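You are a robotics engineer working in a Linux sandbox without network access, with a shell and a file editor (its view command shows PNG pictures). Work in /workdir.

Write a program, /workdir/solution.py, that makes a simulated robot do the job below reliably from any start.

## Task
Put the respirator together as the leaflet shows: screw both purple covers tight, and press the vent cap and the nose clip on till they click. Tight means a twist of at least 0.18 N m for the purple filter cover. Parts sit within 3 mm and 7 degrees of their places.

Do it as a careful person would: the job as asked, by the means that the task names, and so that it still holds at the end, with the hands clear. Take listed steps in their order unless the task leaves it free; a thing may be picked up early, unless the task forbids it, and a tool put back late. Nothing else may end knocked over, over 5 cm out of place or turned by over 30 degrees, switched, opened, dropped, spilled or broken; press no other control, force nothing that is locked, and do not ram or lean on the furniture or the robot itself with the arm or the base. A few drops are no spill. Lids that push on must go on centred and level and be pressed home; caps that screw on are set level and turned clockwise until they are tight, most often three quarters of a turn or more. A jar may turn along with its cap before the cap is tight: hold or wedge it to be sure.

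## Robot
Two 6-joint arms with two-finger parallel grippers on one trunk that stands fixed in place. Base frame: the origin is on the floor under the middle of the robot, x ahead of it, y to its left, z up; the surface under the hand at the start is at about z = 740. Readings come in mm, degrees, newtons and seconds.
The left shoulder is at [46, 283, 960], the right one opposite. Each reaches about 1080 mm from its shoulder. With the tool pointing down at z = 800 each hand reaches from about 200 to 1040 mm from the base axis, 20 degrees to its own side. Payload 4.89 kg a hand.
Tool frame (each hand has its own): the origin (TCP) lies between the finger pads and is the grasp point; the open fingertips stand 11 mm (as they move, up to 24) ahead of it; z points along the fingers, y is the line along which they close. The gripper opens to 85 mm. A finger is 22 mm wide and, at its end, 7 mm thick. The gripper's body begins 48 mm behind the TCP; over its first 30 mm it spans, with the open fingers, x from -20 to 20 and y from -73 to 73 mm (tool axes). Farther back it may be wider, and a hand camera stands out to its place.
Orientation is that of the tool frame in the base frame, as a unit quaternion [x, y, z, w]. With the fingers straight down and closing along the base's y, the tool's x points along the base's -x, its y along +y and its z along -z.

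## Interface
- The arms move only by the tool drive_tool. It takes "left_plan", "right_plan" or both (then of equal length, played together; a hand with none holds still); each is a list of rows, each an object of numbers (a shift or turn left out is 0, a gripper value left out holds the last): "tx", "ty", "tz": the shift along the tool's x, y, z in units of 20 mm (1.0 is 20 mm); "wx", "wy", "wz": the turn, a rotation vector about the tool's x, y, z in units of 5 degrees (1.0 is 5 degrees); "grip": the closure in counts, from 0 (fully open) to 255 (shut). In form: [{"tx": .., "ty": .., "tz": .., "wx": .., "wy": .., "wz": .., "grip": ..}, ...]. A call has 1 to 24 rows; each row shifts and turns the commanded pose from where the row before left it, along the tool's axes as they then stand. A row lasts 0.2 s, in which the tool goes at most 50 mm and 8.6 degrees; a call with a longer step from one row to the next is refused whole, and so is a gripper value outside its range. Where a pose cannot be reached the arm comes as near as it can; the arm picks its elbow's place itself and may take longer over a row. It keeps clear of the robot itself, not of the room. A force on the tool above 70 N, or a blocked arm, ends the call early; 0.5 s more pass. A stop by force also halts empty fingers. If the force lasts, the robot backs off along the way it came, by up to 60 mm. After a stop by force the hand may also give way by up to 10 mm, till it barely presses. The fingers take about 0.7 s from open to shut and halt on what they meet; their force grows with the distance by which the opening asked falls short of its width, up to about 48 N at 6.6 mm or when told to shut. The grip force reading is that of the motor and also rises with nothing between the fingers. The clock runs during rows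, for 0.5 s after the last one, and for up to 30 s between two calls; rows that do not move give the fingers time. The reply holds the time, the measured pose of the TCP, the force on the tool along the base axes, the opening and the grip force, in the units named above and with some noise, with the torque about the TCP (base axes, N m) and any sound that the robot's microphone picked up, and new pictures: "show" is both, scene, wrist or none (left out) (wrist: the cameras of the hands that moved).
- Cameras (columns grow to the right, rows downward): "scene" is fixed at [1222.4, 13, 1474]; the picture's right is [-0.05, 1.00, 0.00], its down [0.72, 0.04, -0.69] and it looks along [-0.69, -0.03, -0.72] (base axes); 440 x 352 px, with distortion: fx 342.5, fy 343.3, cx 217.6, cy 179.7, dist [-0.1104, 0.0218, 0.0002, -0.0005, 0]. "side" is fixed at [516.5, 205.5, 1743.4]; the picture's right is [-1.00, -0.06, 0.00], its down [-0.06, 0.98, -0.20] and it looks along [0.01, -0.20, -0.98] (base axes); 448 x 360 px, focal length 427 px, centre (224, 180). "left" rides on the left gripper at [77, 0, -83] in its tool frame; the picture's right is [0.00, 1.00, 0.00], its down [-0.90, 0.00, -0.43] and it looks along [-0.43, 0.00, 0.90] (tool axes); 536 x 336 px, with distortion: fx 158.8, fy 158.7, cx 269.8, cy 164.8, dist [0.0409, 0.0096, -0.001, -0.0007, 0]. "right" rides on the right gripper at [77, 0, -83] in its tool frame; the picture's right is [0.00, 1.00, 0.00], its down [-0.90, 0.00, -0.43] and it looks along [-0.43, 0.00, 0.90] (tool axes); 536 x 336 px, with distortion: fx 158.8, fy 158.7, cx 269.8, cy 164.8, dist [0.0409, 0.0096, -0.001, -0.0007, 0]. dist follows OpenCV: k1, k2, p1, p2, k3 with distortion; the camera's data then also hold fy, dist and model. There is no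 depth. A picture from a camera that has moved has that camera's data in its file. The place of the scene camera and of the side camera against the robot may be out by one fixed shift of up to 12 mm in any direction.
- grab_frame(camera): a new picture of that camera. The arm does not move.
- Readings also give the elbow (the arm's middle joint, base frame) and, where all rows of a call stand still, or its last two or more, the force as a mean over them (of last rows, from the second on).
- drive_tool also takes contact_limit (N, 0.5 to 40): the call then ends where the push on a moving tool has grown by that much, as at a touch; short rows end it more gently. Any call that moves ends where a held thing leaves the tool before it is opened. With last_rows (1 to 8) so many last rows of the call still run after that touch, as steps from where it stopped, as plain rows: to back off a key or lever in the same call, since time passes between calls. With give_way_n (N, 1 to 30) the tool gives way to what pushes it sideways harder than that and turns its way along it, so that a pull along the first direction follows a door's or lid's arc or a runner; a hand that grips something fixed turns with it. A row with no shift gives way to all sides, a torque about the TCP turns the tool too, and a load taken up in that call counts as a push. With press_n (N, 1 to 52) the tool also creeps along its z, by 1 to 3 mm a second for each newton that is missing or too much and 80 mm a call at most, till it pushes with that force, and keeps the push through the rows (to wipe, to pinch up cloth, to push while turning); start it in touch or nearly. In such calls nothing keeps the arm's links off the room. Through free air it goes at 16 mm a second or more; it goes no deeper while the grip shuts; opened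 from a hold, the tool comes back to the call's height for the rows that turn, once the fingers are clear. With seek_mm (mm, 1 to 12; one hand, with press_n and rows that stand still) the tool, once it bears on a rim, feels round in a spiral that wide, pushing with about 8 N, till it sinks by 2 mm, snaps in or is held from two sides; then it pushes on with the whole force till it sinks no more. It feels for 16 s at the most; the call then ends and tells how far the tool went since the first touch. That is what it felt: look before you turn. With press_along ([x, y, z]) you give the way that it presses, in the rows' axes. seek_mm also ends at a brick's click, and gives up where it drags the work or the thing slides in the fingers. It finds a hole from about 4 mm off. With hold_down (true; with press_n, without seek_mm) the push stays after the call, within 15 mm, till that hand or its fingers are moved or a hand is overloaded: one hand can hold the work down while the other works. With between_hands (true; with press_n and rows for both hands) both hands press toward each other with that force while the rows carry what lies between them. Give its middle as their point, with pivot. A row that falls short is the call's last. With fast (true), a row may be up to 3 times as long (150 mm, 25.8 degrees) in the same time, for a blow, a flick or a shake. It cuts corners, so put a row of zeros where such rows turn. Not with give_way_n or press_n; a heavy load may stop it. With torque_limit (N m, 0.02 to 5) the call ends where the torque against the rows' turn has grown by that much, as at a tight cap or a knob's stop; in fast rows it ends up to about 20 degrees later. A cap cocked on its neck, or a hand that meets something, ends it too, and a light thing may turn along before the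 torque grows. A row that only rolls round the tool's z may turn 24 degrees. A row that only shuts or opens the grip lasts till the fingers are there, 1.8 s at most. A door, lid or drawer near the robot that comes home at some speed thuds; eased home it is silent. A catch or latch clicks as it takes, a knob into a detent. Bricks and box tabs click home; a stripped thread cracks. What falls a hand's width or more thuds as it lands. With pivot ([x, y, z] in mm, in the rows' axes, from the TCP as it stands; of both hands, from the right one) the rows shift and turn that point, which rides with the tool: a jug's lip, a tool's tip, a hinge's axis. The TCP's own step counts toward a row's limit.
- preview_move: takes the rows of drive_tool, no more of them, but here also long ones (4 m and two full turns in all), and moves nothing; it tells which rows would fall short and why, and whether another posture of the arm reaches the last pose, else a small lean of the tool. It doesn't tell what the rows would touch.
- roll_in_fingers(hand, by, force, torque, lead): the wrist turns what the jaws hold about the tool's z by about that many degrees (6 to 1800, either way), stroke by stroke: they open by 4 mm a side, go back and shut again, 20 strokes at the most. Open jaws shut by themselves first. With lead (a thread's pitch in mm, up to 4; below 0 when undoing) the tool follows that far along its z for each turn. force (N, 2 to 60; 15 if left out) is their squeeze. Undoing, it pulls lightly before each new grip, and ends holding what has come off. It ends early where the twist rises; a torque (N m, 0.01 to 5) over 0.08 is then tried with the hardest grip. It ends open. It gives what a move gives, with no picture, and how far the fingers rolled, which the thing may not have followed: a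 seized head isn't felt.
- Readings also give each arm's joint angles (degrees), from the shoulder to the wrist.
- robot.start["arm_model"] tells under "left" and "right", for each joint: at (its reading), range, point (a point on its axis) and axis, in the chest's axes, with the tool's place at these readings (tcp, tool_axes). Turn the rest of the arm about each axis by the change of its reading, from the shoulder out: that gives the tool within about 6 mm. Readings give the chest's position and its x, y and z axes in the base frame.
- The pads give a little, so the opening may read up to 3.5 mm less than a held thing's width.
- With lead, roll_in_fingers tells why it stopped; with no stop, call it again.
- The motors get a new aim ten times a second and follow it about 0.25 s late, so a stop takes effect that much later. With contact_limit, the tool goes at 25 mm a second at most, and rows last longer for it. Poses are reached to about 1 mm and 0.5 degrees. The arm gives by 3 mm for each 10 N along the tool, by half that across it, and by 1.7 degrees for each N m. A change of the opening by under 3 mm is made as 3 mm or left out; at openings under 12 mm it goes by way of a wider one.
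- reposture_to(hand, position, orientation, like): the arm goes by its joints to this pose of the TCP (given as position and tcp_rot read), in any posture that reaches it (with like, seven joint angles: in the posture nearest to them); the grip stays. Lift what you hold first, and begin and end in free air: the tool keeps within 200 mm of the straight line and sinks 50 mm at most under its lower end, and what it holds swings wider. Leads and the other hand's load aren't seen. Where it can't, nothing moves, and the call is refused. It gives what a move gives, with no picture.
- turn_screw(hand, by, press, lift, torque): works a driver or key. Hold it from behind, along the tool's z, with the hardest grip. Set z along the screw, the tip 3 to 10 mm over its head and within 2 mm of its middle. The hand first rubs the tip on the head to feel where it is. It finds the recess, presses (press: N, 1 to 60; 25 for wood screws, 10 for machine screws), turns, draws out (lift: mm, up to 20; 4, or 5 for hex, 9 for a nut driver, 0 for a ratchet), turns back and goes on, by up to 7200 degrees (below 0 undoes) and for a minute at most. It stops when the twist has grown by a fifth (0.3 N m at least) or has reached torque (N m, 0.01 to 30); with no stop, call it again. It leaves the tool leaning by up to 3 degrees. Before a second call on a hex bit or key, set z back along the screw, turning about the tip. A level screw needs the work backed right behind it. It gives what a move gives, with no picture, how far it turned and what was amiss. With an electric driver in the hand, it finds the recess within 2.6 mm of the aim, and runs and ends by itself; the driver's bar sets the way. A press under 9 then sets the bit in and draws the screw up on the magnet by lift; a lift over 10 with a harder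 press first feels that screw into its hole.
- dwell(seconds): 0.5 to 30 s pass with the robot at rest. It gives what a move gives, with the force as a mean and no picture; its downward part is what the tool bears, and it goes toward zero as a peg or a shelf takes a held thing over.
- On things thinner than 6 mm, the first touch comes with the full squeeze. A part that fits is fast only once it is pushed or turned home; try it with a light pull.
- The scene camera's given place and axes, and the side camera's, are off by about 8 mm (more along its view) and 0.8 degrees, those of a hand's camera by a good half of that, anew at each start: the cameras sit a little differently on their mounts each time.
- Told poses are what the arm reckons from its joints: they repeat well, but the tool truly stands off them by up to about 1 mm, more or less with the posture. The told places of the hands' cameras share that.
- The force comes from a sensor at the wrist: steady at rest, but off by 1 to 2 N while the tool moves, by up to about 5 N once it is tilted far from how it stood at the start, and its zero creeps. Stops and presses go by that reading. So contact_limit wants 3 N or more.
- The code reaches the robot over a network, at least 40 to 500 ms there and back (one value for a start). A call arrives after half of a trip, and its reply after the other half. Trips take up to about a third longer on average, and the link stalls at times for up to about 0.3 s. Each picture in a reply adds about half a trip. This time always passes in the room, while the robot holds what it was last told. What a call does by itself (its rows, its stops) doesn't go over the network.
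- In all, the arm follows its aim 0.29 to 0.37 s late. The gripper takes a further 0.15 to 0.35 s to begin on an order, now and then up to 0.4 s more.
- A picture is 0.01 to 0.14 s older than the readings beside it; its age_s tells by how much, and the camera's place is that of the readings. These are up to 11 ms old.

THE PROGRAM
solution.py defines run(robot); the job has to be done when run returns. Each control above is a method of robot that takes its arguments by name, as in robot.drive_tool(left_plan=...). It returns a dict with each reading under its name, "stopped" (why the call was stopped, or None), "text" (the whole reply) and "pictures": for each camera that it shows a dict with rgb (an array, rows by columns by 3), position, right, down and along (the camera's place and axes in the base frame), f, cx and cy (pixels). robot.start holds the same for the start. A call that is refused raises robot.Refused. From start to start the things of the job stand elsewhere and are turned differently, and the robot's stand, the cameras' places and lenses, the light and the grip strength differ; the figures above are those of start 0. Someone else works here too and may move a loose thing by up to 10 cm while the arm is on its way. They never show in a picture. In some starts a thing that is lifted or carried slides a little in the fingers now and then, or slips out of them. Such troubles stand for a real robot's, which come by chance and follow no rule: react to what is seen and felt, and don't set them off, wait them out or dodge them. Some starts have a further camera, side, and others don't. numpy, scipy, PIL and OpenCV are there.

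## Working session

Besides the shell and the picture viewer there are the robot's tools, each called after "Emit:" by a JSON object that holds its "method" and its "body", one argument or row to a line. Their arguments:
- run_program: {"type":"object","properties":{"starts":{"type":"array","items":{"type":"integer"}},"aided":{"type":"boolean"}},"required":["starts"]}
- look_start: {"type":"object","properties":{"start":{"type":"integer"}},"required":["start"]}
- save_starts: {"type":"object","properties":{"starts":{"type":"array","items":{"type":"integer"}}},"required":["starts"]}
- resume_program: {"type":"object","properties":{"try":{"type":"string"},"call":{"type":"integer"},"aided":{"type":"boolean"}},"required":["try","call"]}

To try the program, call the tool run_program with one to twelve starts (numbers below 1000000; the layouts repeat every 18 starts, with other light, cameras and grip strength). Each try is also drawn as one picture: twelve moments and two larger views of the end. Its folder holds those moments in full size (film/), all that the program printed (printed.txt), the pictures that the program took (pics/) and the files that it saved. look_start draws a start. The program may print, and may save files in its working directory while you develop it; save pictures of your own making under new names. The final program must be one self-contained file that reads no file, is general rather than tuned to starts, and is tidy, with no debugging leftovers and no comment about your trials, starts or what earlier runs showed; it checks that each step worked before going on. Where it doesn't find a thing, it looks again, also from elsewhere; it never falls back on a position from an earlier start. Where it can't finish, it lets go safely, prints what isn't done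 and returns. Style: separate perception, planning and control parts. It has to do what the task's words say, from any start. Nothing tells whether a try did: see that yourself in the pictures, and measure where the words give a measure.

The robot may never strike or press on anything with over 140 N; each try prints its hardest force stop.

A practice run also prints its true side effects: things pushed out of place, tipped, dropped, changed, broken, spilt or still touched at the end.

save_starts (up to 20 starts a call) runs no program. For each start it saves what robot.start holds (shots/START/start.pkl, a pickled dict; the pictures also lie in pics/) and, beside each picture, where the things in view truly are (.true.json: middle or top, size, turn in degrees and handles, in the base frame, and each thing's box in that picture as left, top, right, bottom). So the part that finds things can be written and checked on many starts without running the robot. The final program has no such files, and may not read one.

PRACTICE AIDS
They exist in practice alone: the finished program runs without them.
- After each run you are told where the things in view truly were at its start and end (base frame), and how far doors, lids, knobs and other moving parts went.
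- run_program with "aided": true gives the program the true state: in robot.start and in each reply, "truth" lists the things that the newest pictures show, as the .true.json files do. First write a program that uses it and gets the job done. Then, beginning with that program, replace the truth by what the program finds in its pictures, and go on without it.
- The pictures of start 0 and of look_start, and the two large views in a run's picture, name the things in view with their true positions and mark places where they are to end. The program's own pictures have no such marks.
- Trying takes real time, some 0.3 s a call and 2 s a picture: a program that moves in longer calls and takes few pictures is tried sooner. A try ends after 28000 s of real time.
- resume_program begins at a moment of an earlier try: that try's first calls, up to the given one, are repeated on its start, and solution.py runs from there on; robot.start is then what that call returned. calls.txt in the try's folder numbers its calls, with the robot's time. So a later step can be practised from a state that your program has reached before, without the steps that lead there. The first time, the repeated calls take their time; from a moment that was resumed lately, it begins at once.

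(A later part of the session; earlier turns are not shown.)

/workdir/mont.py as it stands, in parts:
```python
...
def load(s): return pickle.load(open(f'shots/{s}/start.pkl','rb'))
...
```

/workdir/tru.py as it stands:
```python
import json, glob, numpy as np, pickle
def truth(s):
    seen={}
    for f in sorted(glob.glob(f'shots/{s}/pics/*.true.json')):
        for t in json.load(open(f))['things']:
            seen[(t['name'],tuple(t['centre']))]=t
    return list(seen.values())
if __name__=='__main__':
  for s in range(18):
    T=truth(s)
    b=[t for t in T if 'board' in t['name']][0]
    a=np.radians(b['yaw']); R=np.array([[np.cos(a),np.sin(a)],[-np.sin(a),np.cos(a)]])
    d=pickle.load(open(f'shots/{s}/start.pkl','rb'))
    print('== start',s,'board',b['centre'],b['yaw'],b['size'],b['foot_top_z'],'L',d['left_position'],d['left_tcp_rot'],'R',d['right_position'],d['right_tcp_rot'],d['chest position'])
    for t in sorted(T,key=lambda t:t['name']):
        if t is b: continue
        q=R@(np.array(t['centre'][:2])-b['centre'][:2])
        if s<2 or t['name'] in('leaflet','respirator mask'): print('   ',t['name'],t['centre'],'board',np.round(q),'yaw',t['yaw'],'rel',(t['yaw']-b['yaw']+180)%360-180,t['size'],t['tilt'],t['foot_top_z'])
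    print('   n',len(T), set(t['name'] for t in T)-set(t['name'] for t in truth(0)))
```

```bash
cd /workdir; cat > tru2.py <<'E'
from tru import *
for s in range(18):
    T=truth(s)
    b=[t for t in T if 'board' in t['name']][0]
    a=np.radians(b['yaw']); R=np.array([[np.cos(a),np.sin(a)],[-np.sin(a),np.cos(a)]])
    P=[t for t in T if t['name'] not in('leaflet','teal project board')]
    out=[]
    for t in sorted(P,key=lambda t:t['name']):
        q=R@(np.array(t['centre'][:2])-b['centre'][:2])
        nn=min((np.hypot(*(np.array(t['centre'][:2])-u['centre'][:2]))-t['size'][0]/2-u['size'][0]/2,u['name']) for u in P if u is not t)
        fl=''
        if t['tilt']: fl+=f" TILT{t['tilt']} {t['foot_top_z']}"
        if abs(q[1])>150 or abs(q[0])>360: fl+=' EDGE'
        if nn[0]<25: fl+=f' NEAR {nn[1]} {nn[0]:.0f}'
        if fl: out.append(f"    {t['name']} {np.round(q)} {t['centre']} {fl}")
    print(s); print('\n'.join(out))
E
python3 tru2.py; ls runs runs/*; ls pics
```

```text
0
    blue valve disc [  -1. -151.] [504.0, 35.0, 754.0]  EDGE
    grey filter cartridge [ 260. -122.] [340.0, -170.0, 762.0]  NEAR white filter disc 20
    white filter disc [245. -55.] [398.0, -207.0, 759.0]  NEAR grey filter cartridge 20
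1
    blue valve disc [ 200. -170.] [454.0, -58.0, 751.0]  TILT37 [737.0, 766.0] EDGE
2
    grey filter cartridge [ -62. -157.] [614.0, 153.0, 762.0]  EDGE
    yellow nose clip [ 107. -162.] [491.0, 37.0, 755.0]  EDGE
3
    blue valve disc [ -88. -151.] [602.0, 202.0, 754.0]  EDGE
    white filter disc [245. -56.] [433.0, -101.0, 759.0]  NEAR yellow nose clip 16
    yellow nose clip [298. -81.] [378.0, -121.0, 755.0]  NEAR white filter disc 16
4

5
    blue valve disc [-241. -152.] [744.0, 276.0, 754.0]  EDGE
    orange sealing ring [-150.  -95.] [720.0, 171.0, 759.0]  NEAR silver vent cap 23
    silver vent cap [-142. -162.] [667.0, 213.0, 759.0]  EDGE NEAR orange sealing ring 23
6
    silver vent cap [-242. -122.] [766.0, 255.0, 759.0]  NEAR white filter disc 24
    white filter disc [-245.  -55.] [815.0, 210.0, 759.0]  NEAR silver vent cap 24
7
    blue valve disc [  30. -122.] [539.0, 98.0, 754.0]  NEAR purple filter cover 19
    purple filter cover [ -31. -103.] [595.0, 128.0, 769.0]  NEAR blue valve disc 19
8
    blue valve disc [-214. -160.] [713.0, 188.0, 754.0]  EDGE
    blue valve disc [  88. -170.] [493.0, -18.0, 752.0]  TILT47 [737.0, 767.0] EDGE
9
    blue valve disc [-90. -80.] [723.0, 12.0, 754.0]  NEAR orange sealing ring 24
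    orange sealing ring [-150.  -95.] [755.0, 65.0, 759.0]  NEAR blue valve disc 24
    silver vent cap [ -77. -159.] [658.0, 59.0, 759.0]  EDGE
10
    blue valve disc [  -8. -172.] [565.0, 125.0, 751.0]  TILT35 [737.0, 764.0] EDGE
11
    respirator mask [ 0. 51.] [752.0, -73.0, 789.0]  NEAR silver vent cap 20
    silver vent cap [-114.   71.] [847.0, -7.0, 759.0]  NEAR respirator mask 20
    yellow nose clip [  72. -163.] [550.0, 27.0, 755.0]  EDGE
12
    purple filter cover [ 264. -125.] [406.0, -171.0, 769.0]  NEAR white filter disc 17
    white filter disc [245. -55.] [469.0, -207.0, 759.0]  NEAR purple filter cover 17
13
    orange sealing ring [-149.  -95.] [684.0, 277.0, 759.0]  NEAR silver vent cap 17
    silver vent cap [-88. -91.] [644.0, 230.0, 759.0]  NEAR orange sealing ring 17
14
    blue valve disc [106.  11.] [614.0, -156.0, 754.0]  NEAR respirator mask 25
    blue valve disc [ 127. -174.] [468.0, -40.0, 750.0]  TILT28 [740.0, 761.0] EDGE
    grey filter cartridge [316. -52.] [421.0, -260.0, 762.0]  NEAR white filter disc 23
    respirator mask [ 0. 49.] [716.0, -108.0, 789.0]  NEAR blue valve disc 25
    white filter disc [245. -55.] [469.0, -207.0, 759.0]  NEAR grey filter cartridge 23
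15

16
    blue valve disc [-96. -75.] [696.0, 48.0, 754.0]  NEAR orange sealing ring 20
    orange sealing ring [-150.  -95.] [720.0, 100.0, 759.0]  NEAR blue valve disc 20
17

runs:
002_start1

runs/002_start1:
pics
```

View /workdir/runs/002_start1/pics/000_side.png

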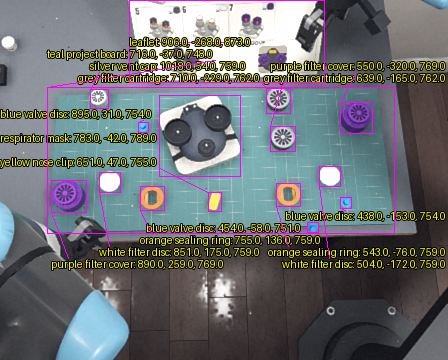

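```bash
cd /workdir; mkdir -p dev; cat > dev/base.py <<'E'
import numpy as np, cv2, pickle, time
from scipy.spatial.transform import Rotation as Rot
def unit(v): v=np.array(v,float); return v/np.linalg.norm(v)
def down(yaw):
    "tool z down, camera side (tool x) toward bearing yaw"
    a=np.radians(yaw); x=np.array([np.cos(a),np.sin(a),0]); z=np.array([0,0,-1.]); return np.column_stack([x,np.cross(z,x),z])
def frame(z,xhint):
    z=unit(z); x=unit(np.array(xhint)-z*np.dot(xhint,z)); return np.column_stack([x,np.cross(z,x),z])
CAM=np.array([77,0,-83.])
class Arm:
    def __init__(s,robot,hand): s.r=robot; s.h=hand; s.last=robot.start; s.log=[]
    def pose(s,rep=None):
        rep=rep or s.last
        return np.array(rep[s.h+'_position'],float),Rot.from_quat(rep[s.h+'_tcp_rot']).as_matrix()
    def rows(s,p0,R0,p1,R1,step=45,turn=8,n=None):
        rv=Rot.from_matrix(R0.T@R1).as_rotvec()
        n=n or max(1,int(np.ceil(max(np.linalg.norm(p1-p0)/step,np.degrees(np.linalg.norm(rv))/turn))))
        out=[]; R=R0; dR=Rot.from_rotvec(rv/n).as_matrix(); w=np.degrees(rv/n)/5
        for i in range(n):
            t=R.T@(p1-p0)/n/20
            out.append(dict(tx=float(t[0]),ty=float(t[1]),tz=float(t[2]),wx=float(w[0]),wy=float(w[1]),wz=float(w[2]))); R=R@dR
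        return out
    def drive(s,rows,**k):
        for i in range(0,len(rows),24):
            kk=dict(k)
            if i+24<len(rows): kk.pop('show',None)
            s.last=s.r.drive_tool(**{s.h+'_plan':rows[i:i+24]},**kk)
            if s.last['stopped']: print('STOP',s.last['stopped']); break
        return s.last
    def go(s,p,R=None,step=45,**k):
        p0,R0=s.pose(); R=R0 if R is None else R
        s.drive(s.rows(p0,R0,np.array(p,float),R,step),**k)
        p1,R1=s.pose()
        print('go',np.round(p,1),'err',np.round(p1-p,2),round(np.degrees(Rot.from_matrix(R1.T@R).magnitude()),2),'t',s.last['time'],'F',s.last[s.h+'_ft_force'],'w',s.last[s.h+'_gripper_width'],'J',s.last[s.h+'_joint angles'])
        return s.last
    def grip(s,c,**k):
        s.drive([dict(grip=c)],**k); print('grip',c,s.last[s.h+'_gripper_width'],s.last[s.h+'_grip_force']); return s.last
    def snap(s,name):
        r=s.r.grab_frame(camera=s.h)
        pic=r['pictures'][s.h]
        pickle.dump(dict(pic=pic,pose=s.pose(),rep={k:v for k,v in r.items() if k!='pictures'}),open(name+'.pkl','wb'))
        return r
    def view(s,target,along,dist,up=(0,0,1)):
        "pose that puts the camera dist from target, looking along"
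        along=unit(along); upv=unit(np.array(up)-along*np.dot(up,along))
        z=0.903*along+0.43*upv*s.sign; x=-0.43*along+0.903*upv*s.sign
        R=frame(z,x); return np.array(target)-along*dist-R@CAM,R
    sign=1
E
cat > dev/e1.py <<'E'
def run(robot):
    A=Arm(robot,'right'); L=Arm(robot,'left')
    T=robot.start['truth']; print(type(T)); T=T['things'] if isinstance(T,dict) else T
    print(T[:2])
    a=np.radians(-133); u=np.array([np.cos(a),np.sin(a),0]); back=np.array([-np.sin(a),np.cos(a),0])
    c=np.array([770,-317,873.]); up=unit(back*185+np.array([0,0,265])); n=np.cross(u,up)
    print(n)
    A.sign=-1
    A.go([560,-200,1100])
    p,R=A.view(c,-n,330); A.go(p,R); r=A.snap('leaf_all'); print(r['text']); print(r.keys())
    for j,v in enumerate([100,0,-60]):
        for i,w in enumerate([150,50,-50,-150][::(1 if j%2==0 else -1)]):
            p,R=A.view(c+u*w+up*v,-n,165); A.go(p,R); A.snap(f'leaf_{j}_{w}')
E
cat dev/base.py dev/e1.py > solution.py
```

```text
(no output)
```

Emit:
{"method": "run_program", "body": {
  "starts": [0],
  "aided": true
}}

```text
start 0: the program ran to its end; ended at 28 s after 27 calls; force stops 0; side effects: none; picture: runs/003_start0/film.png
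truly, at the start (base frame, mm): respirator mask middle [643.0, -133.0, 789.0], turned 138.0 degrees; blue valve disc middle [897.0, 109.0, 754.0], turned 109.0 degrees; blue valve disc middle [504.0, 35.0, 754.0], turned 28.0 degrees; blue valve disc middle [712.0, -4.0, 754.0], turned -107.0 degrees; orange sealing ring middle [649.0, 100.0, 759.0], turned -135.0 degrees; grey filter cartridge middle [806.0, 201.0, 762.0], turned -36.0 degrees; white filter disc middle [745.0, 139.0, 759.0], turned -135.0 degrees; orange sealing ring middle [437.0, -112.0, 759.0], turned -135.0 degrees; grey filter cartridge middle [340.0, -170.0, 762.0], turned 132.0 degrees; white filter disc middle [398.0, -207.0, 759.0], turned -135.0 degrees; purple filter cover middle [813.0, 6.0, 769.0], turned 67.0 degrees; purple filter cover middle [489.0, -278.0, 769.0], turned -147.0 degrees; silver vent cap middle [773.0, -73.0, 759.0], turned 140.0 degrees; yellow nose clip middle [426.0, -339.0, 755.0], turned 155.0 degrees; leaflet middle [770.0, -317.0, 873.0], turned -133.0 degrees; teal project board middle [610.0, -73.0, 748.0], turned -135.0 degrees
truly, at the end (base frame, mm): respirator mask middle [643.0, -133.0, 789.0], turned 138.0 degrees; blue valve disc middle [897.0, 109.0, 754.0], turned 109.0 degrees; blue valve disc middle [504.0, 35.0, 754.0], turned 28.0 degrees; blue valve disc middle [712.0, -4.0, 754.0], turned -107.0 degrees; orange sealing ring middle [649.0, 100.0, 759.0], turned -135.0 degrees; grey filter cartridge middle [806.0, 201.0, 762.0], turned -36.0 degrees; white filter disc middle [745.0, 139.0, 759.0], turned -135.0 degrees; orange sealing ring middle [437.0, -112.0, 759.0], turned -135.0 degrees; grey filter cartridge middle [340.0, -170.0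, 762.0], turned 132.0 degrees; white filter disc middle [398.0, -207.0, 759.0], turned -135.0 degrees; purple filter cover middle [813.0, 6.0, 769.0], turned 67.0 degrees; purple filter cover middle [489.0, -278.0, 769.0], turned -147.0 degrees; silver vent cap middle [773.0, -73.0, 759.0], turned 140.0 degrees; yellow nose clip middle [426.0, -339.0, 755.0], turned 155.0 degrees; leaflet middle [770.0, -317.0, 873.0], turned -133.0 degrees; teal project board middle [610.0, -73.0, 748.0], turned -135.0 degrees
<class 'list'>
[{'name': 'respirator mask', 'centre': [643.0, -133.0, 789.0], 'size': [152.0, 160.0, 80.0], 'yaw': 138.0, 'tilt': 0, 'foot_top_z': [749.0, 829.0]}, {'name': 'blue valve disc', 'centre': [897.0, 109.0, 754.0], 'size': [24.0, 24.0, 11.0], 'yaw': 109.0, 'tilt': 0, 'foot_top_z': [749.0, 760.0]}]
[-0.59967938  0.55921007  0.57242357]
go [ 560 -200 1100] err [-0.5  0.1  0.2] 0.16 t 1.2 F [-0.1, -0.4, 0.2] w 85.3 J [9.6, 5.3, 0.0, 90.7, 96.1, 90.1, 9.5]
go [ 651.1 -206.1 1027.8] err [-0.46  0.09 -0.5 ] 0.1 t 3.6 F [-0.9, -1.8, 0.8] w 85.3 J [17.1, 15.5, 0.0, 98.5, 129.9, 115.3, 56.5]
taken
dict_keys(['stopped', 'text', 'taken', 'truth', 'pictures'])
go [ 689.6 -447.1 1015.3] err [ 0.53  0.   -0.04] 0.43 t 6.2 F [-0.5, -1.7, 0.9] w 85.3 J [-8.6, 13.0, 0.0, 106.1, 144.1, 105.9, 30.7]
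go [ 757.8 -374.  1015.3] err [ 0.43 -1.04 -0.64] 0.61 t 8.1 F [-0.8, -2.4, 0.7] w 85.3 J [-0.5, 22.5, 0.0, 92.5, 137.6, 110.0, 38.8]
go [ 826.  -300.8 1015.3] err [-0.07  0.63  0.36] 0.33 t 9.9 F [-0.6, -2.5, 0.3] w 85.3 J [5.5, 32.8, 0.0, 75.9, 129.1, 111.5, 44.6]
go [ 894.2 -227.7 1015.3] err [-1.07  0.19  0.86] 0.46 t 11.8 F [-0.9, -2.7, 0.6] w 85.3 J [10.5, 45.2, 0.0, 54.5, 118.6, 113.7, 49.5]
go [ 852.3 -188.7  933.3] err [ 0.99 -0.35 -0.15] 0.44 t 13.8 F [-0.2, -2.6, 1.1] w 85.3 J [13.8, 44.9, 0.0, 67.2, 129.9, 114.3, 53.1]
go [ 784.1 -261.8  933.3] err [-0.01 -0.31  0.05] 0.37 t 15.6 F [-0.7, -1.7, 0.7] w 85.3 J [9.1, 33.7, 0.0, 87.3, 140.2, 112.6, 48.2]
go [ 715.9 -334.9  933.3] err [-0.41 -0.27 -0.15] 0.07 t 17.5 F [0.1, -1.9, 1.1] w 85.3 J [3.3, 24.2, 0.0, 103.6, 149.3, 111.1, 42.2]
go [ 647.7 -408.1  933.3] err [0.09 0.46 0.65] 0.07 t 19.4 F [-0.7, -1.8, 1.0] w 85.3 J [-4.6, 15.3, 0.0, 117.5, 156.9, 108.0, 34.5]
go [ 622.6 -384.6  884.2] err [ 0.41 -0.36  0.45] 0.27 t 21.2 F [-0.3, -2.0, 1.5] w 85.3 J [-2.0, 18.6, 0.0, 122.9, 164.8, 109.2, 37.0]
go [ 690.8 -311.5  884.2] err [-0.09  0.3  -0.25] 0.4 t 23.1 F [-0.8, -2.4, 0.9] w 85.3 J [5.8, 26.8, 0.0, 108.5, 155.5, 111.7, 45.0]
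go [ 759.  -238.4  884.2] err [-0.79 -0.23  0.35] 0.43 t 25.1 F [-1.3, -2.4, 1.0] w 85.3 J [11.6, 35.6, 0.0, 92.7, 146.8, 113.5, 50.5]
go [ 827.2 -165.2  884.2] err [0.41 0.53 0.35] 0.23 t 27.0 F [-0.9, -2.4, 0.8] w 85.3 J [16.1, 46.1, 0.0, 72.4, 134.7, 115.0, 55.8]
```

```bash
cd /workdir; ls runs/003_start0 runs/003_start0/*/ | head -80; cat runs/003_start0/calls.txt | head -8 | cut -c1-300
cat > dev/vis.py <<'E'
import numpy as np, cv2, pickle
def project(pic,P):
    P=np.asarray(P,float); d=P-pic['position']
    x=d@pic['right']; y=d@pic['down']; z=d@pic['along']; x=x/z; y=y/z
    if 'dist' in pic:
        k1,k2,p1,p2,k3=pic['dist']; r2=x*x+y*y; g=1+r2*(k1+r2*(k2+r2*k3))
        x,y=x*g+2*p1*x*y+p2*(r2+2*x*x), y*g+p1*(r2+2*y*y)+2*p2*x*y
    return np.stack([pic['f']*x+pic['cx'],pic.get('fy',pic['f'])*y+pic['cy']],-1)
def rectify(pic,c,u,v,w,h,res,interp=cv2.INTER_CUBIC):
    a=(np.arange(int(w/res))+.5)*res-w/2; b=(np.arange(int(h/res))+.5)*res-h/2
    P=np.array(c)+a[None,:,None]*np.array(u)+b[:,None,None]*np.array(v)
    m=project(pic,P).astype(np.float32)
    return cv2.remap(pic['rgb'],m[...,0],m[...,1],interp)[...,::-1]
def L(f): return pickle.load(open(f,'rb'))
E
cat > t.py <<'E'
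import sys; sys.path.insert(0,'dev')
from vis import *
import glob
fs=glob.glob('runs/003_start0/**/leaf_*.pkl',recursive=True); print(fs[:2]); D=fs[0].rsplit('/',1)[0]
a=np.radians(-133); u=np.array([np.cos(a),np.sin(a),0]); back=np.array([-np.sin(a),np.cos(a),0])
c=np.array([770,-317,873.]); up=back*185+np.array([0,0,265]); up/=np.linalg.norm(up)
cv2.imwrite('view/leaf_all.png',rectify(L(D+'/leaf_all.pkl')['pic'],c,u,-up,480,380,0.4))
for j,v in enumerate([80,-10,-110]):
    ims=[rectify(L(D+f'/leaf_{j}_{w}.pkl')['pic'],c+u*w+up*v,u,-up,140,130,0.2) for w in [-150,-50,50,150]]
    cv2.imwrite(f'view/leaf_{j}.png',np.vstack([np.hstack(ims[:2]),np.hstack(ims[2:])]))
E
python3 t.py
```

```text
runs/003_start0:
calls.txt
film
film.png
leaf_0_-150.pkl
leaf_0_-50.pkl
leaf_0_150.pkl
leaf_0_50.pkl
leaf_1_-150.pkl
leaf_1_-50.pkl
leaf_1_150.pkl
leaf_1_50.pkl
leaf_2_-150.pkl
leaf_2_-50.pkl
leaf_2_150.pkl
leaf_2_50.pkl
leaf_all.pkl
pics
printed.txt
solution.py

runs/003_start0/film/:
00_0s.png
01_0s.png
02_6s.png
03_6s.png
04_12s.png
05_12s.png
06_18s.png
07_18s.png
08_23s.png
09_23s.png
10_28s.png
11_28s.png

runs/003_start0/pics/:
000_left.json
000_left.png
000_right.json
000_right.png
000_scene.json
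000_scene.png
000_side.json
000_side.png
003_right.json
003_right.png
006_right.json
006_right.png
008_right.json
008_right.png
010_right.json
010_right.png
013_right.json
013_right.png
015_right.json
015_right.png
017_right.json
017_right.png
020_right.json
020_right.png
022_right.json
022_right.png
024_right.json
024_right.png
027_right.json
027_right.png
029_right.json
029_right.png
031_right.json
031_right.png
1 1.2 s drive_tool
2 3.6 s drive_tool
3 3.9 s grab_frame
4 6.2 s drive_tool
5 6.4 s grab_frame
6 8.1 s drive_tool
7 8.3 s grab_frame
8 9.9 s drive_tool
['runs/003_start0/leaf_0_-150.pkl', 'runs/003_start0/leaf_1_50.pkl']
```

View /workdir/view/leaf_0.png

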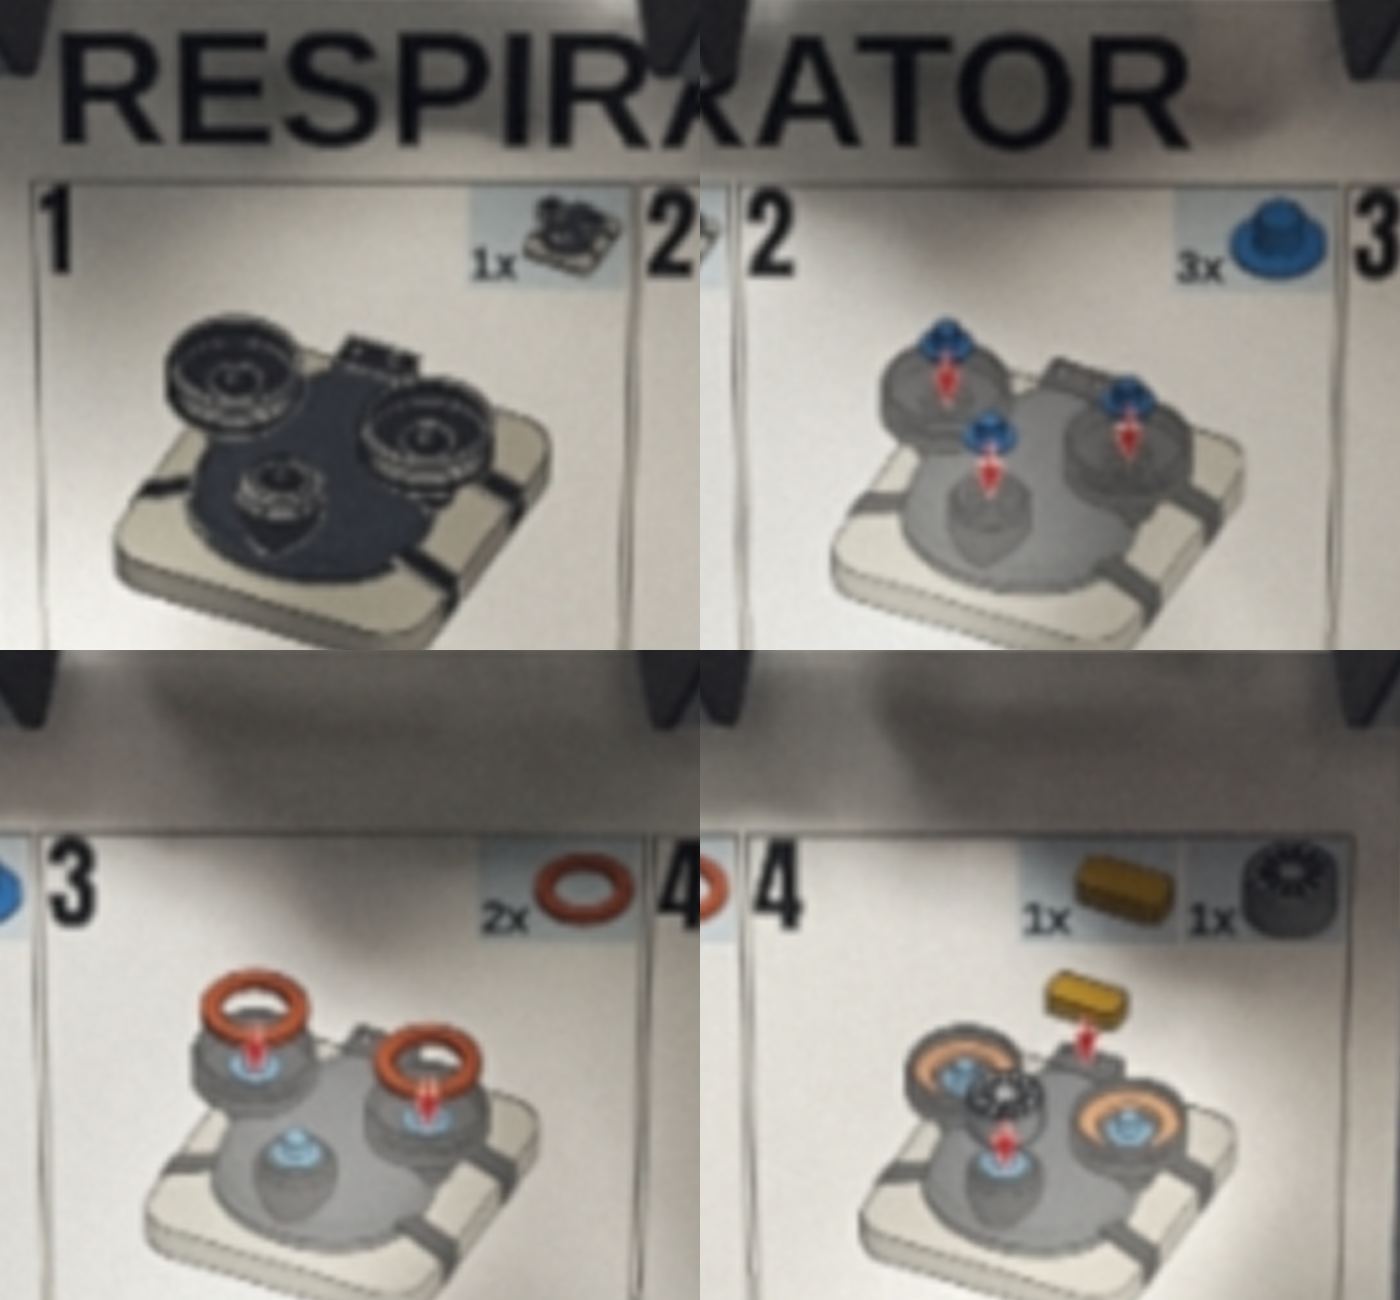

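View /workdir/view/leaf_1.png

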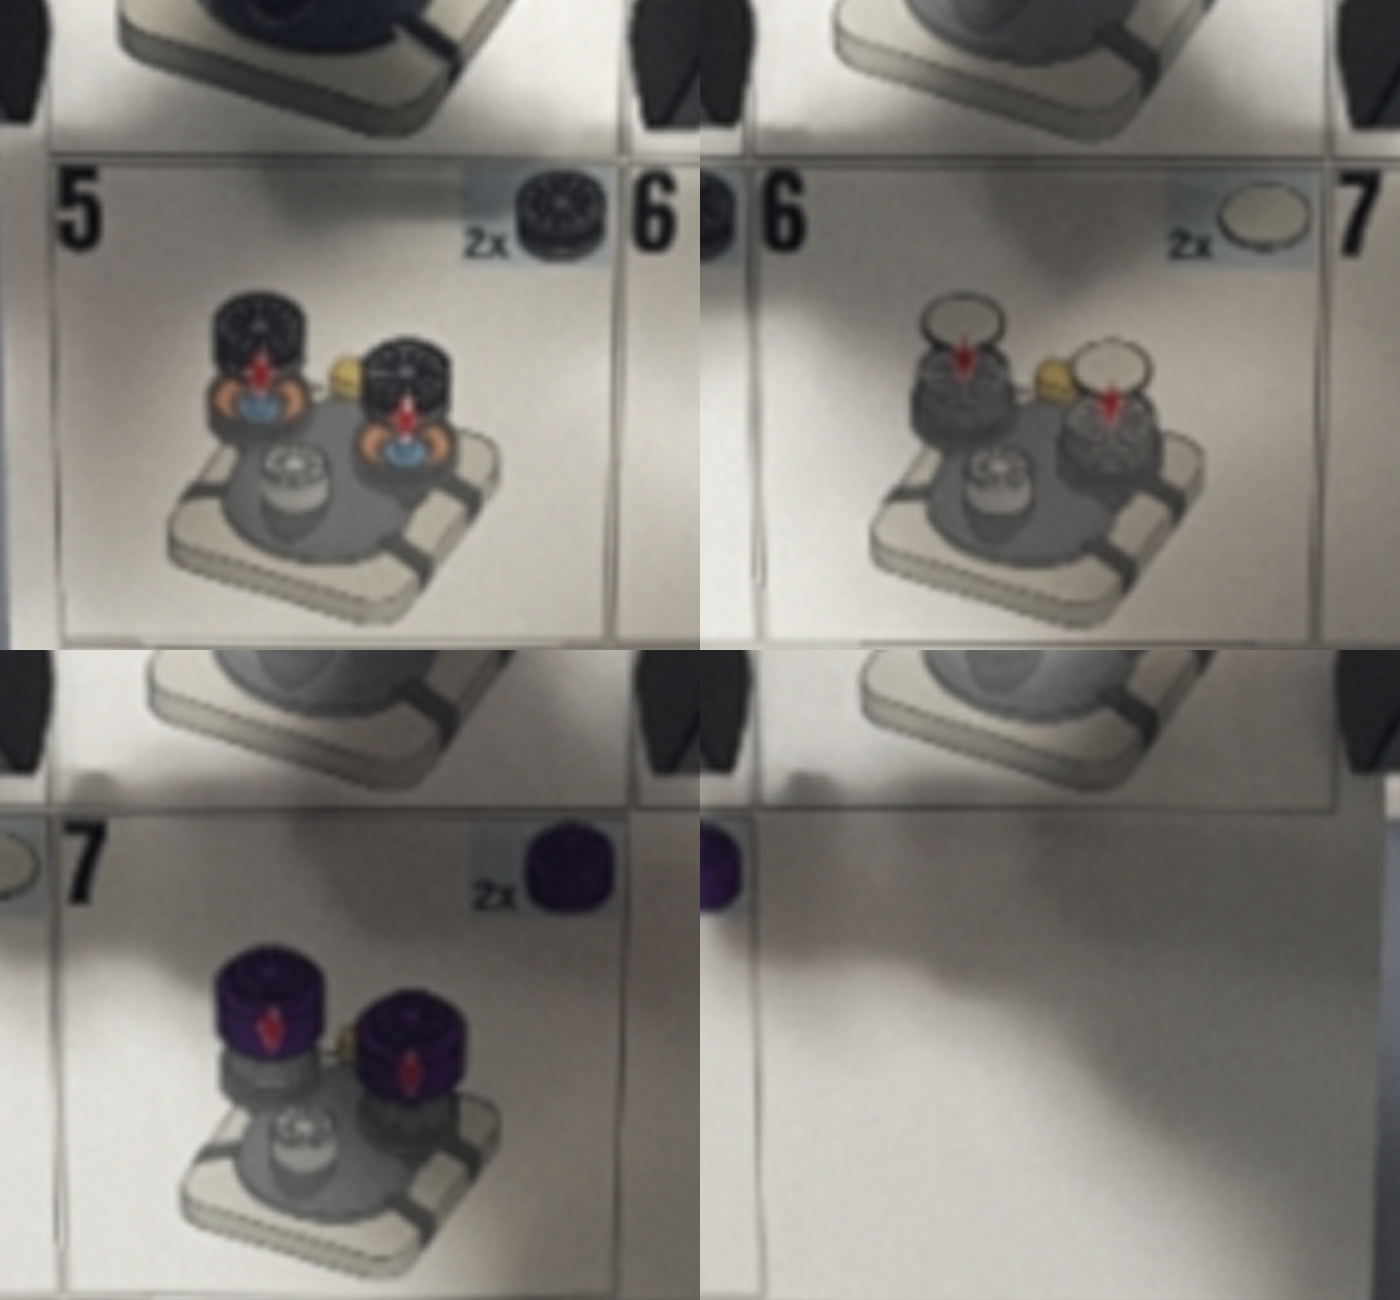

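View /workdir/view/leaf_2.png

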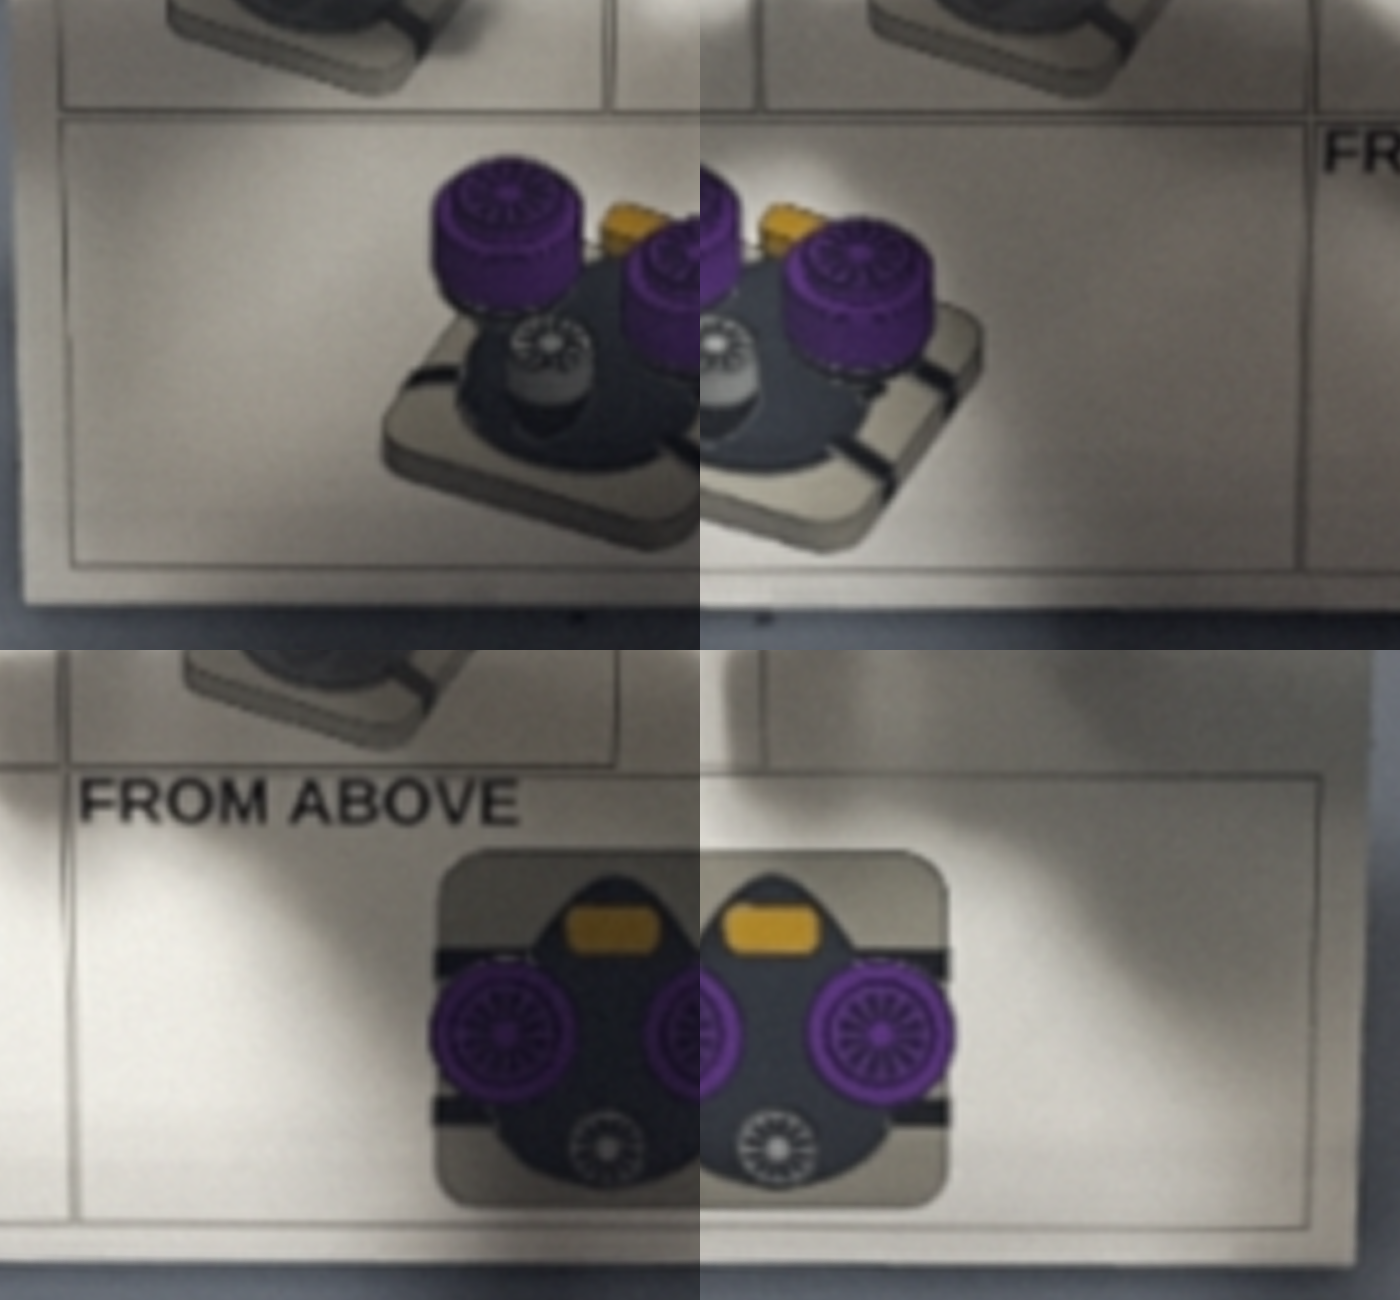

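```bash
cd /workdir; cat > dev/e2.py <<'E'
def run(robot):
    A=Arm(robot,'right'); L=Arm(robot,'left')
    m=np.array([643,-133,820.])
    L.go([500,450,1100])
    A.go([600,-150,1050])
    i=0
    for yaw in [180,135,90,45,135,225,270,315,225]:
        for (dz,off) in [(40,30),(90,40)]:
            R=down(yaw); A.go(m+[0,0,dz+9]-R[:,0]*off,R); A.snap(f'm_{i:02d}'); i+=1
    A.go([560,-60,960],down(180))
    # oblique views
    for yaw,el in [(135,45),(135,25),(135,12),(180,30),(200,15),(100,30)]:
        a=np.radians(yaw); e=np.radians(el); al=-np.array([np.cos(a)*np.cos(e),np.sin(a)*np.cos(e),np.sin(e)])
        A.sign=-1 if el<40 else 1
        if el<40 and i>18 and 0: pass
        p,R=A.view(m,al,185,up=(0,0,1))
        print(yaw,el,p,R[:,2])
    for name,c in [('valve',[504,35,754]),('ring',[437,-112,759]),('cart',[340,-170,762]),('disc',[398,-207,759]),('cover',[489,-278,769]),('clip',[426,-339,755]),('vent',[773,-73,759])]:
        c=np.array(c,float)
        top=dict(cover=795,cart=780,vent=780).get(name,768)
        A.go(np.r_[A.pose()[0][:2],880])
        A.go(np.r_[c[:2],880],down(135))
        for k,(off,yaw) in enumerate([(0,135),(60,135),(0,225),(60,225)]):
            R=down(yaw)
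            z=top+30 if off==0 else 850
            if name=='vent': z=865
            A.go(np.r_[c[:2],z]-R[:,0]*off,R); A.snap(f'{name}_{k}')
E
cat dev/base.py dev/e2.py > solution.py
```

```text
(no output)
```

Emit:
{"method": "run_program", "body": {
  "starts": [0]
}}

```text
start 0: the program ran to its end; ended at 139 s after 109 calls; force stops 0; side effects: none; picture: runs/004_start0/film.png
truly, at the start (base frame, mm): respirator mask middle [643.0, -133.0, 789.0], turned 138.0 degrees; blue valve disc middle [897.0, 109.0, 754.0], turned 109.0 degrees; blue valve disc middle [504.0, 35.0, 754.0], turned 28.0 degrees; blue valve disc middle [712.0, -4.0, 754.0], turned -107.0 degrees; orange sealing ring middle [649.0, 100.0, 759.0], turned -135.0 degrees; grey filter cartridge middle [806.0, 201.0, 762.0], turned -36.0 degrees; white filter disc middle [745.0, 139.0, 759.0], turned -135.0 degrees; orange sealing ring middle [437.0, -112.0, 759.0], turned -135.0 degrees; grey filter cartridge middle [340.0, -170.0, 762.0], turned 132.0 degrees; white filter disc middle [398.0, -207.0, 759.0], turned -135.0 degrees; purple filter cover middle [813.0, 6.0, 769.0], turned 67.0 degrees; purple filter cover middle [489.0, -278.0, 769.0], turned -147.0 degrees; silver vent cap middle [773.0, -73.0, 759.0], turned 140.0 degrees; yellow nose clip middle [426.0, -339.0, 755.0], turned 155.0 degrees; leaflet middle [770.0, -317.0, 873.0], turned -133.0 degrees; teal project board middle [610.0, -73.0, 748.0], turned -135.0 degrees
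truly, at the end (base frame, mm): respirator mask middle [643.0, -133.0, 789.0], turned 138.0 degrees; blue valve disc middle [897.0, 109.0, 754.0], turned 109.0 degrees; blue valve disc middle [504.0, 35.0, 754.0], turned 28.0 degrees; blue valve disc middle [712.0, -4.0, 754.0], turned -107.0 degrees; orange sealing ring middle [649.0, 100.0, 759.0], turned -135.0 degrees; grey filter cartridge middle [806.0, 201.0, 762.0], turned -36.0 degrees; white filter disc middle [745.0, 139.0, 759.0], turned -135.0 degrees; orange sealing ring middle [437.0, -112.0, 759.0], turned -135.0 degrees; grey filter cartridge middle [319.0, -230.0, 762.0], turned 131.0 degrees; white filter disc middle [398.0, -207.0, 759.0], turned -135.0 degrees; purple filter cover middle [813.0, 6.0, 769.0], turned 67.0 degrees; purple filter cover middle [489.0, -278.0, 769.0], turned -147.0 degrees; silver vent cap middle [773.0, -73.0, 759.0], turned 140.0 degrees; yellow nose clip middle [426.0, -339.0, 755.0], turned 155.0 degrees; teal project board middle [610.0, -73.0, 748.0], turned -135.0 degrees; leaflet middle [770.0, -317.0, 873.0], turned -133.0 degrees
0, 90.1, -32.3]
go [ 440.4 -164.6  850. ] err [ 0.27 -0.33 -0.1 ] 0.23 t 98.6 F [-1.0, -0.2, -0.3] w 85.3 J [16.8, 9.7, 0.0, 127.3, 136.7, 90.0, -28.2]
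go [ 440.7 -164.9  880. ] err [ 0.1  0.  -0.7] 0.11 t 100.2 F [-0.3, 0.4, -0.5] w 85.3 J [16.8, 6.2, 0.0, 125.5, 131.5, 89.9, -28.3]
go [ 489. -278.  880.] err [ 0.  -0.1  1. ] 0.32 t 103.5 F [-0.5, 0.6, -0.3] w 85.3 J [1.0, 5.2, 0.0, 126.4, 131.4, 89.9, 45.8]
go [ 489. -278.  825.] err [0.6 0.  0.5] 0.45 t 104.9 F [-0.6, 0.6, 0.7] w 85.3 J [1.0, 12.0, 0.0, 129.9, 142.4, 89.9, 46.3]
go [ 531.4 -320.4  850. ] err [-0.33  0.03 -0.9 ] 0.31 t 106.6 F [-0.8, 0.6, -0.2] w 85.3 J [-4.3, 12.5, 0.0, 123.8, 136.2, 89.9, 40.9]
go [ 489. -278.  825.] err [0.2 0.  0.9] 0.51 t 110.3 F [-0.4, -0.3, 0.1] w 85.3 J [1.3, 12.1, 0.0, 129.7, 142.1, 90.4, -44.0]
go [ 531.4 -235.6  850. ] err [-0.03  0.17 -0.6 ] 0.51 t 112.0 F [-0.3, -0.2, -0.2] w 85.3 J [6.0, 15.4, 0.0, 119.7, 134.7, 90.0, -39.2]
go [ 531.4 -235.4  880. ] err [-0.8 -0.2  0.2] 0.23 t 113.5 F [-0.4, 0.4, -0.1] w 85.3 J [6.0, 12.1, 0.0, 118.1, 129.9, 89.9, -39.2]
go [ 426. -339.  880.] err [-0.1 -0.2  0.2] 0.31 t 116.8 F [0.0, 0.4, -0.4] w 85.3 J [-8.6, -5.7, 0.0, 137.4, 131.6, 89.9, 36.7]
go [ 426. -339.  798.] err [ 0.2 -0.1  0. ] 0.4 t 118.1 F [-0.2, 0.2, 0.4] w 85.3 J [-8.6, 7.7, 0.0, 142.9, 150.6, 89.8, 36.1]
go [ 468.4 -381.4  850. ] err [-0.23  0.63 -0.4 ] 0.31 t 119.8 F [-0.7, 0.9, 0.0] w 85.3 J [-13.5, 3.6, 0.0, 134.7, 138.5, 90.2, 31.7]
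go [ 426. -339.  798.] err [ 0.  -0.1  0.5] 0.35 t 123.5 F [-0.2, 0.0, 0.2] w 85.3 J [-8.3, 7.6, 0.0, 142.8, 150.7, 90.2, -53.2]
go [ 468.4 -296.6  850. ] err [ 0.27 -0.03  0.3 ] 0.34 t 125.2 F [-0.6, -0.1, -0.1] w 85.3 J [-1.6, 5.7, 0.0, 132.3, 138.0, 89.8, -46.4]
go [ 468.7 -296.6  880. ] err [ 0.4  0.  -0.5] 0.15 t 126.7 F [-0.3, 0.3, -0.5] w 85.3 J [-1.7, 1.9, 0.0, 130.3, 132.5, 89.7, -46.5]
go [773. -73. 880.] err [-1.3  0.2 -0.8] 0.47 t 130.2 F [-1.0, 0.5, 0.3] w 85.3 J [16.2, 47.1, 0.0, 62.0, 108.7, 89.7, 61.1]
go [773. -73. 865.] err [ 0.9  0.  -0.3] 0.26 t 131.3 F [0.0, -0.1, 0.9] w 85.3 J [16.3, 47.9, 0.0, 62.8, 110.9, 90.3, 61.3]
go [ 815.4 -115.4  865. ] err [-0.23 -0.07 -0.1 ] 0.12 t 133.0 F [-0.5, 0.2, 0.0] w 85.3 J [12.5, 51.0, 0.0, 56.9, 107.9, 90.1, 57.5]
go [773. -73. 865.] err [0.3 0.1 0. ] 0.39 t 136.7 F [0.0, -0.4, 0.2] w 85.3 J [16.2, 47.8, 0.0, 62.8, 110.7, 90.0, -29.2]
go [815.4 -30.6 865. ] err [-0.53 -0.23  0.2 ] 0.25 t 138.4 F [-1.1, 0.1, 0.3] w 85.3 J [18.2, 57.0, 0.0, 45.4, 102.3, 90.1, -26.6]
```

```bash
cd /workdir; cat > t.py <<'E'
import sys; sys.path.insert(0,'dev')
from vis import *
D='runs/004_start0'
def up(im,k): return cv2.resize(im,None,fx=k,fy=k,interpolation=cv2.INTER_CUBIC)
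def gam(im,g=0.6): return (255*(im/255.)**g).astype(np.uint8)
cv2.imwrite('view/a.png',up(gam(L(D+'/m_02.pkl')['pic']['rgb'][...,::-1]),3))
cv2.imwrite('view/b.png',up(gam(L(D+'/m_06.pkl')['pic']['rgb'][...,::-1]),3))
C=dict([('valve',[504,35,754]),('ring',[437,-112,759]),('cart',[319,-230,762]),('disc',[398,-207,759]),('cover',[489,-278,769]),('clip',[426,-339,755]),('vent',[773,-73,759])])
rows=[]
for n,c in C.items():
    r=[]
    for k in range(4):
        p=L(f'{D}/{n}_{k}.pkl')['pic']; u=project(p,c); h=60 if n in('cover','cart') else 45
        r.append(cv2.resize(cv2.getRectSubPix(p['rgb'][...,::-1].copy(),(2*h,2*h),(float(u[0]),float(u[1]))),(360,360),interpolation=cv2.INTER_CUBIC))
    rows.append(gam(np.hstack(r),0.8))
cv2.imwrite('view/c.png',np.vstack(rows[:4])); cv2.imwrite('view/d.png',np.vstack(rows[4:]))
E
python3 t.py
```

```text
(no output)
```

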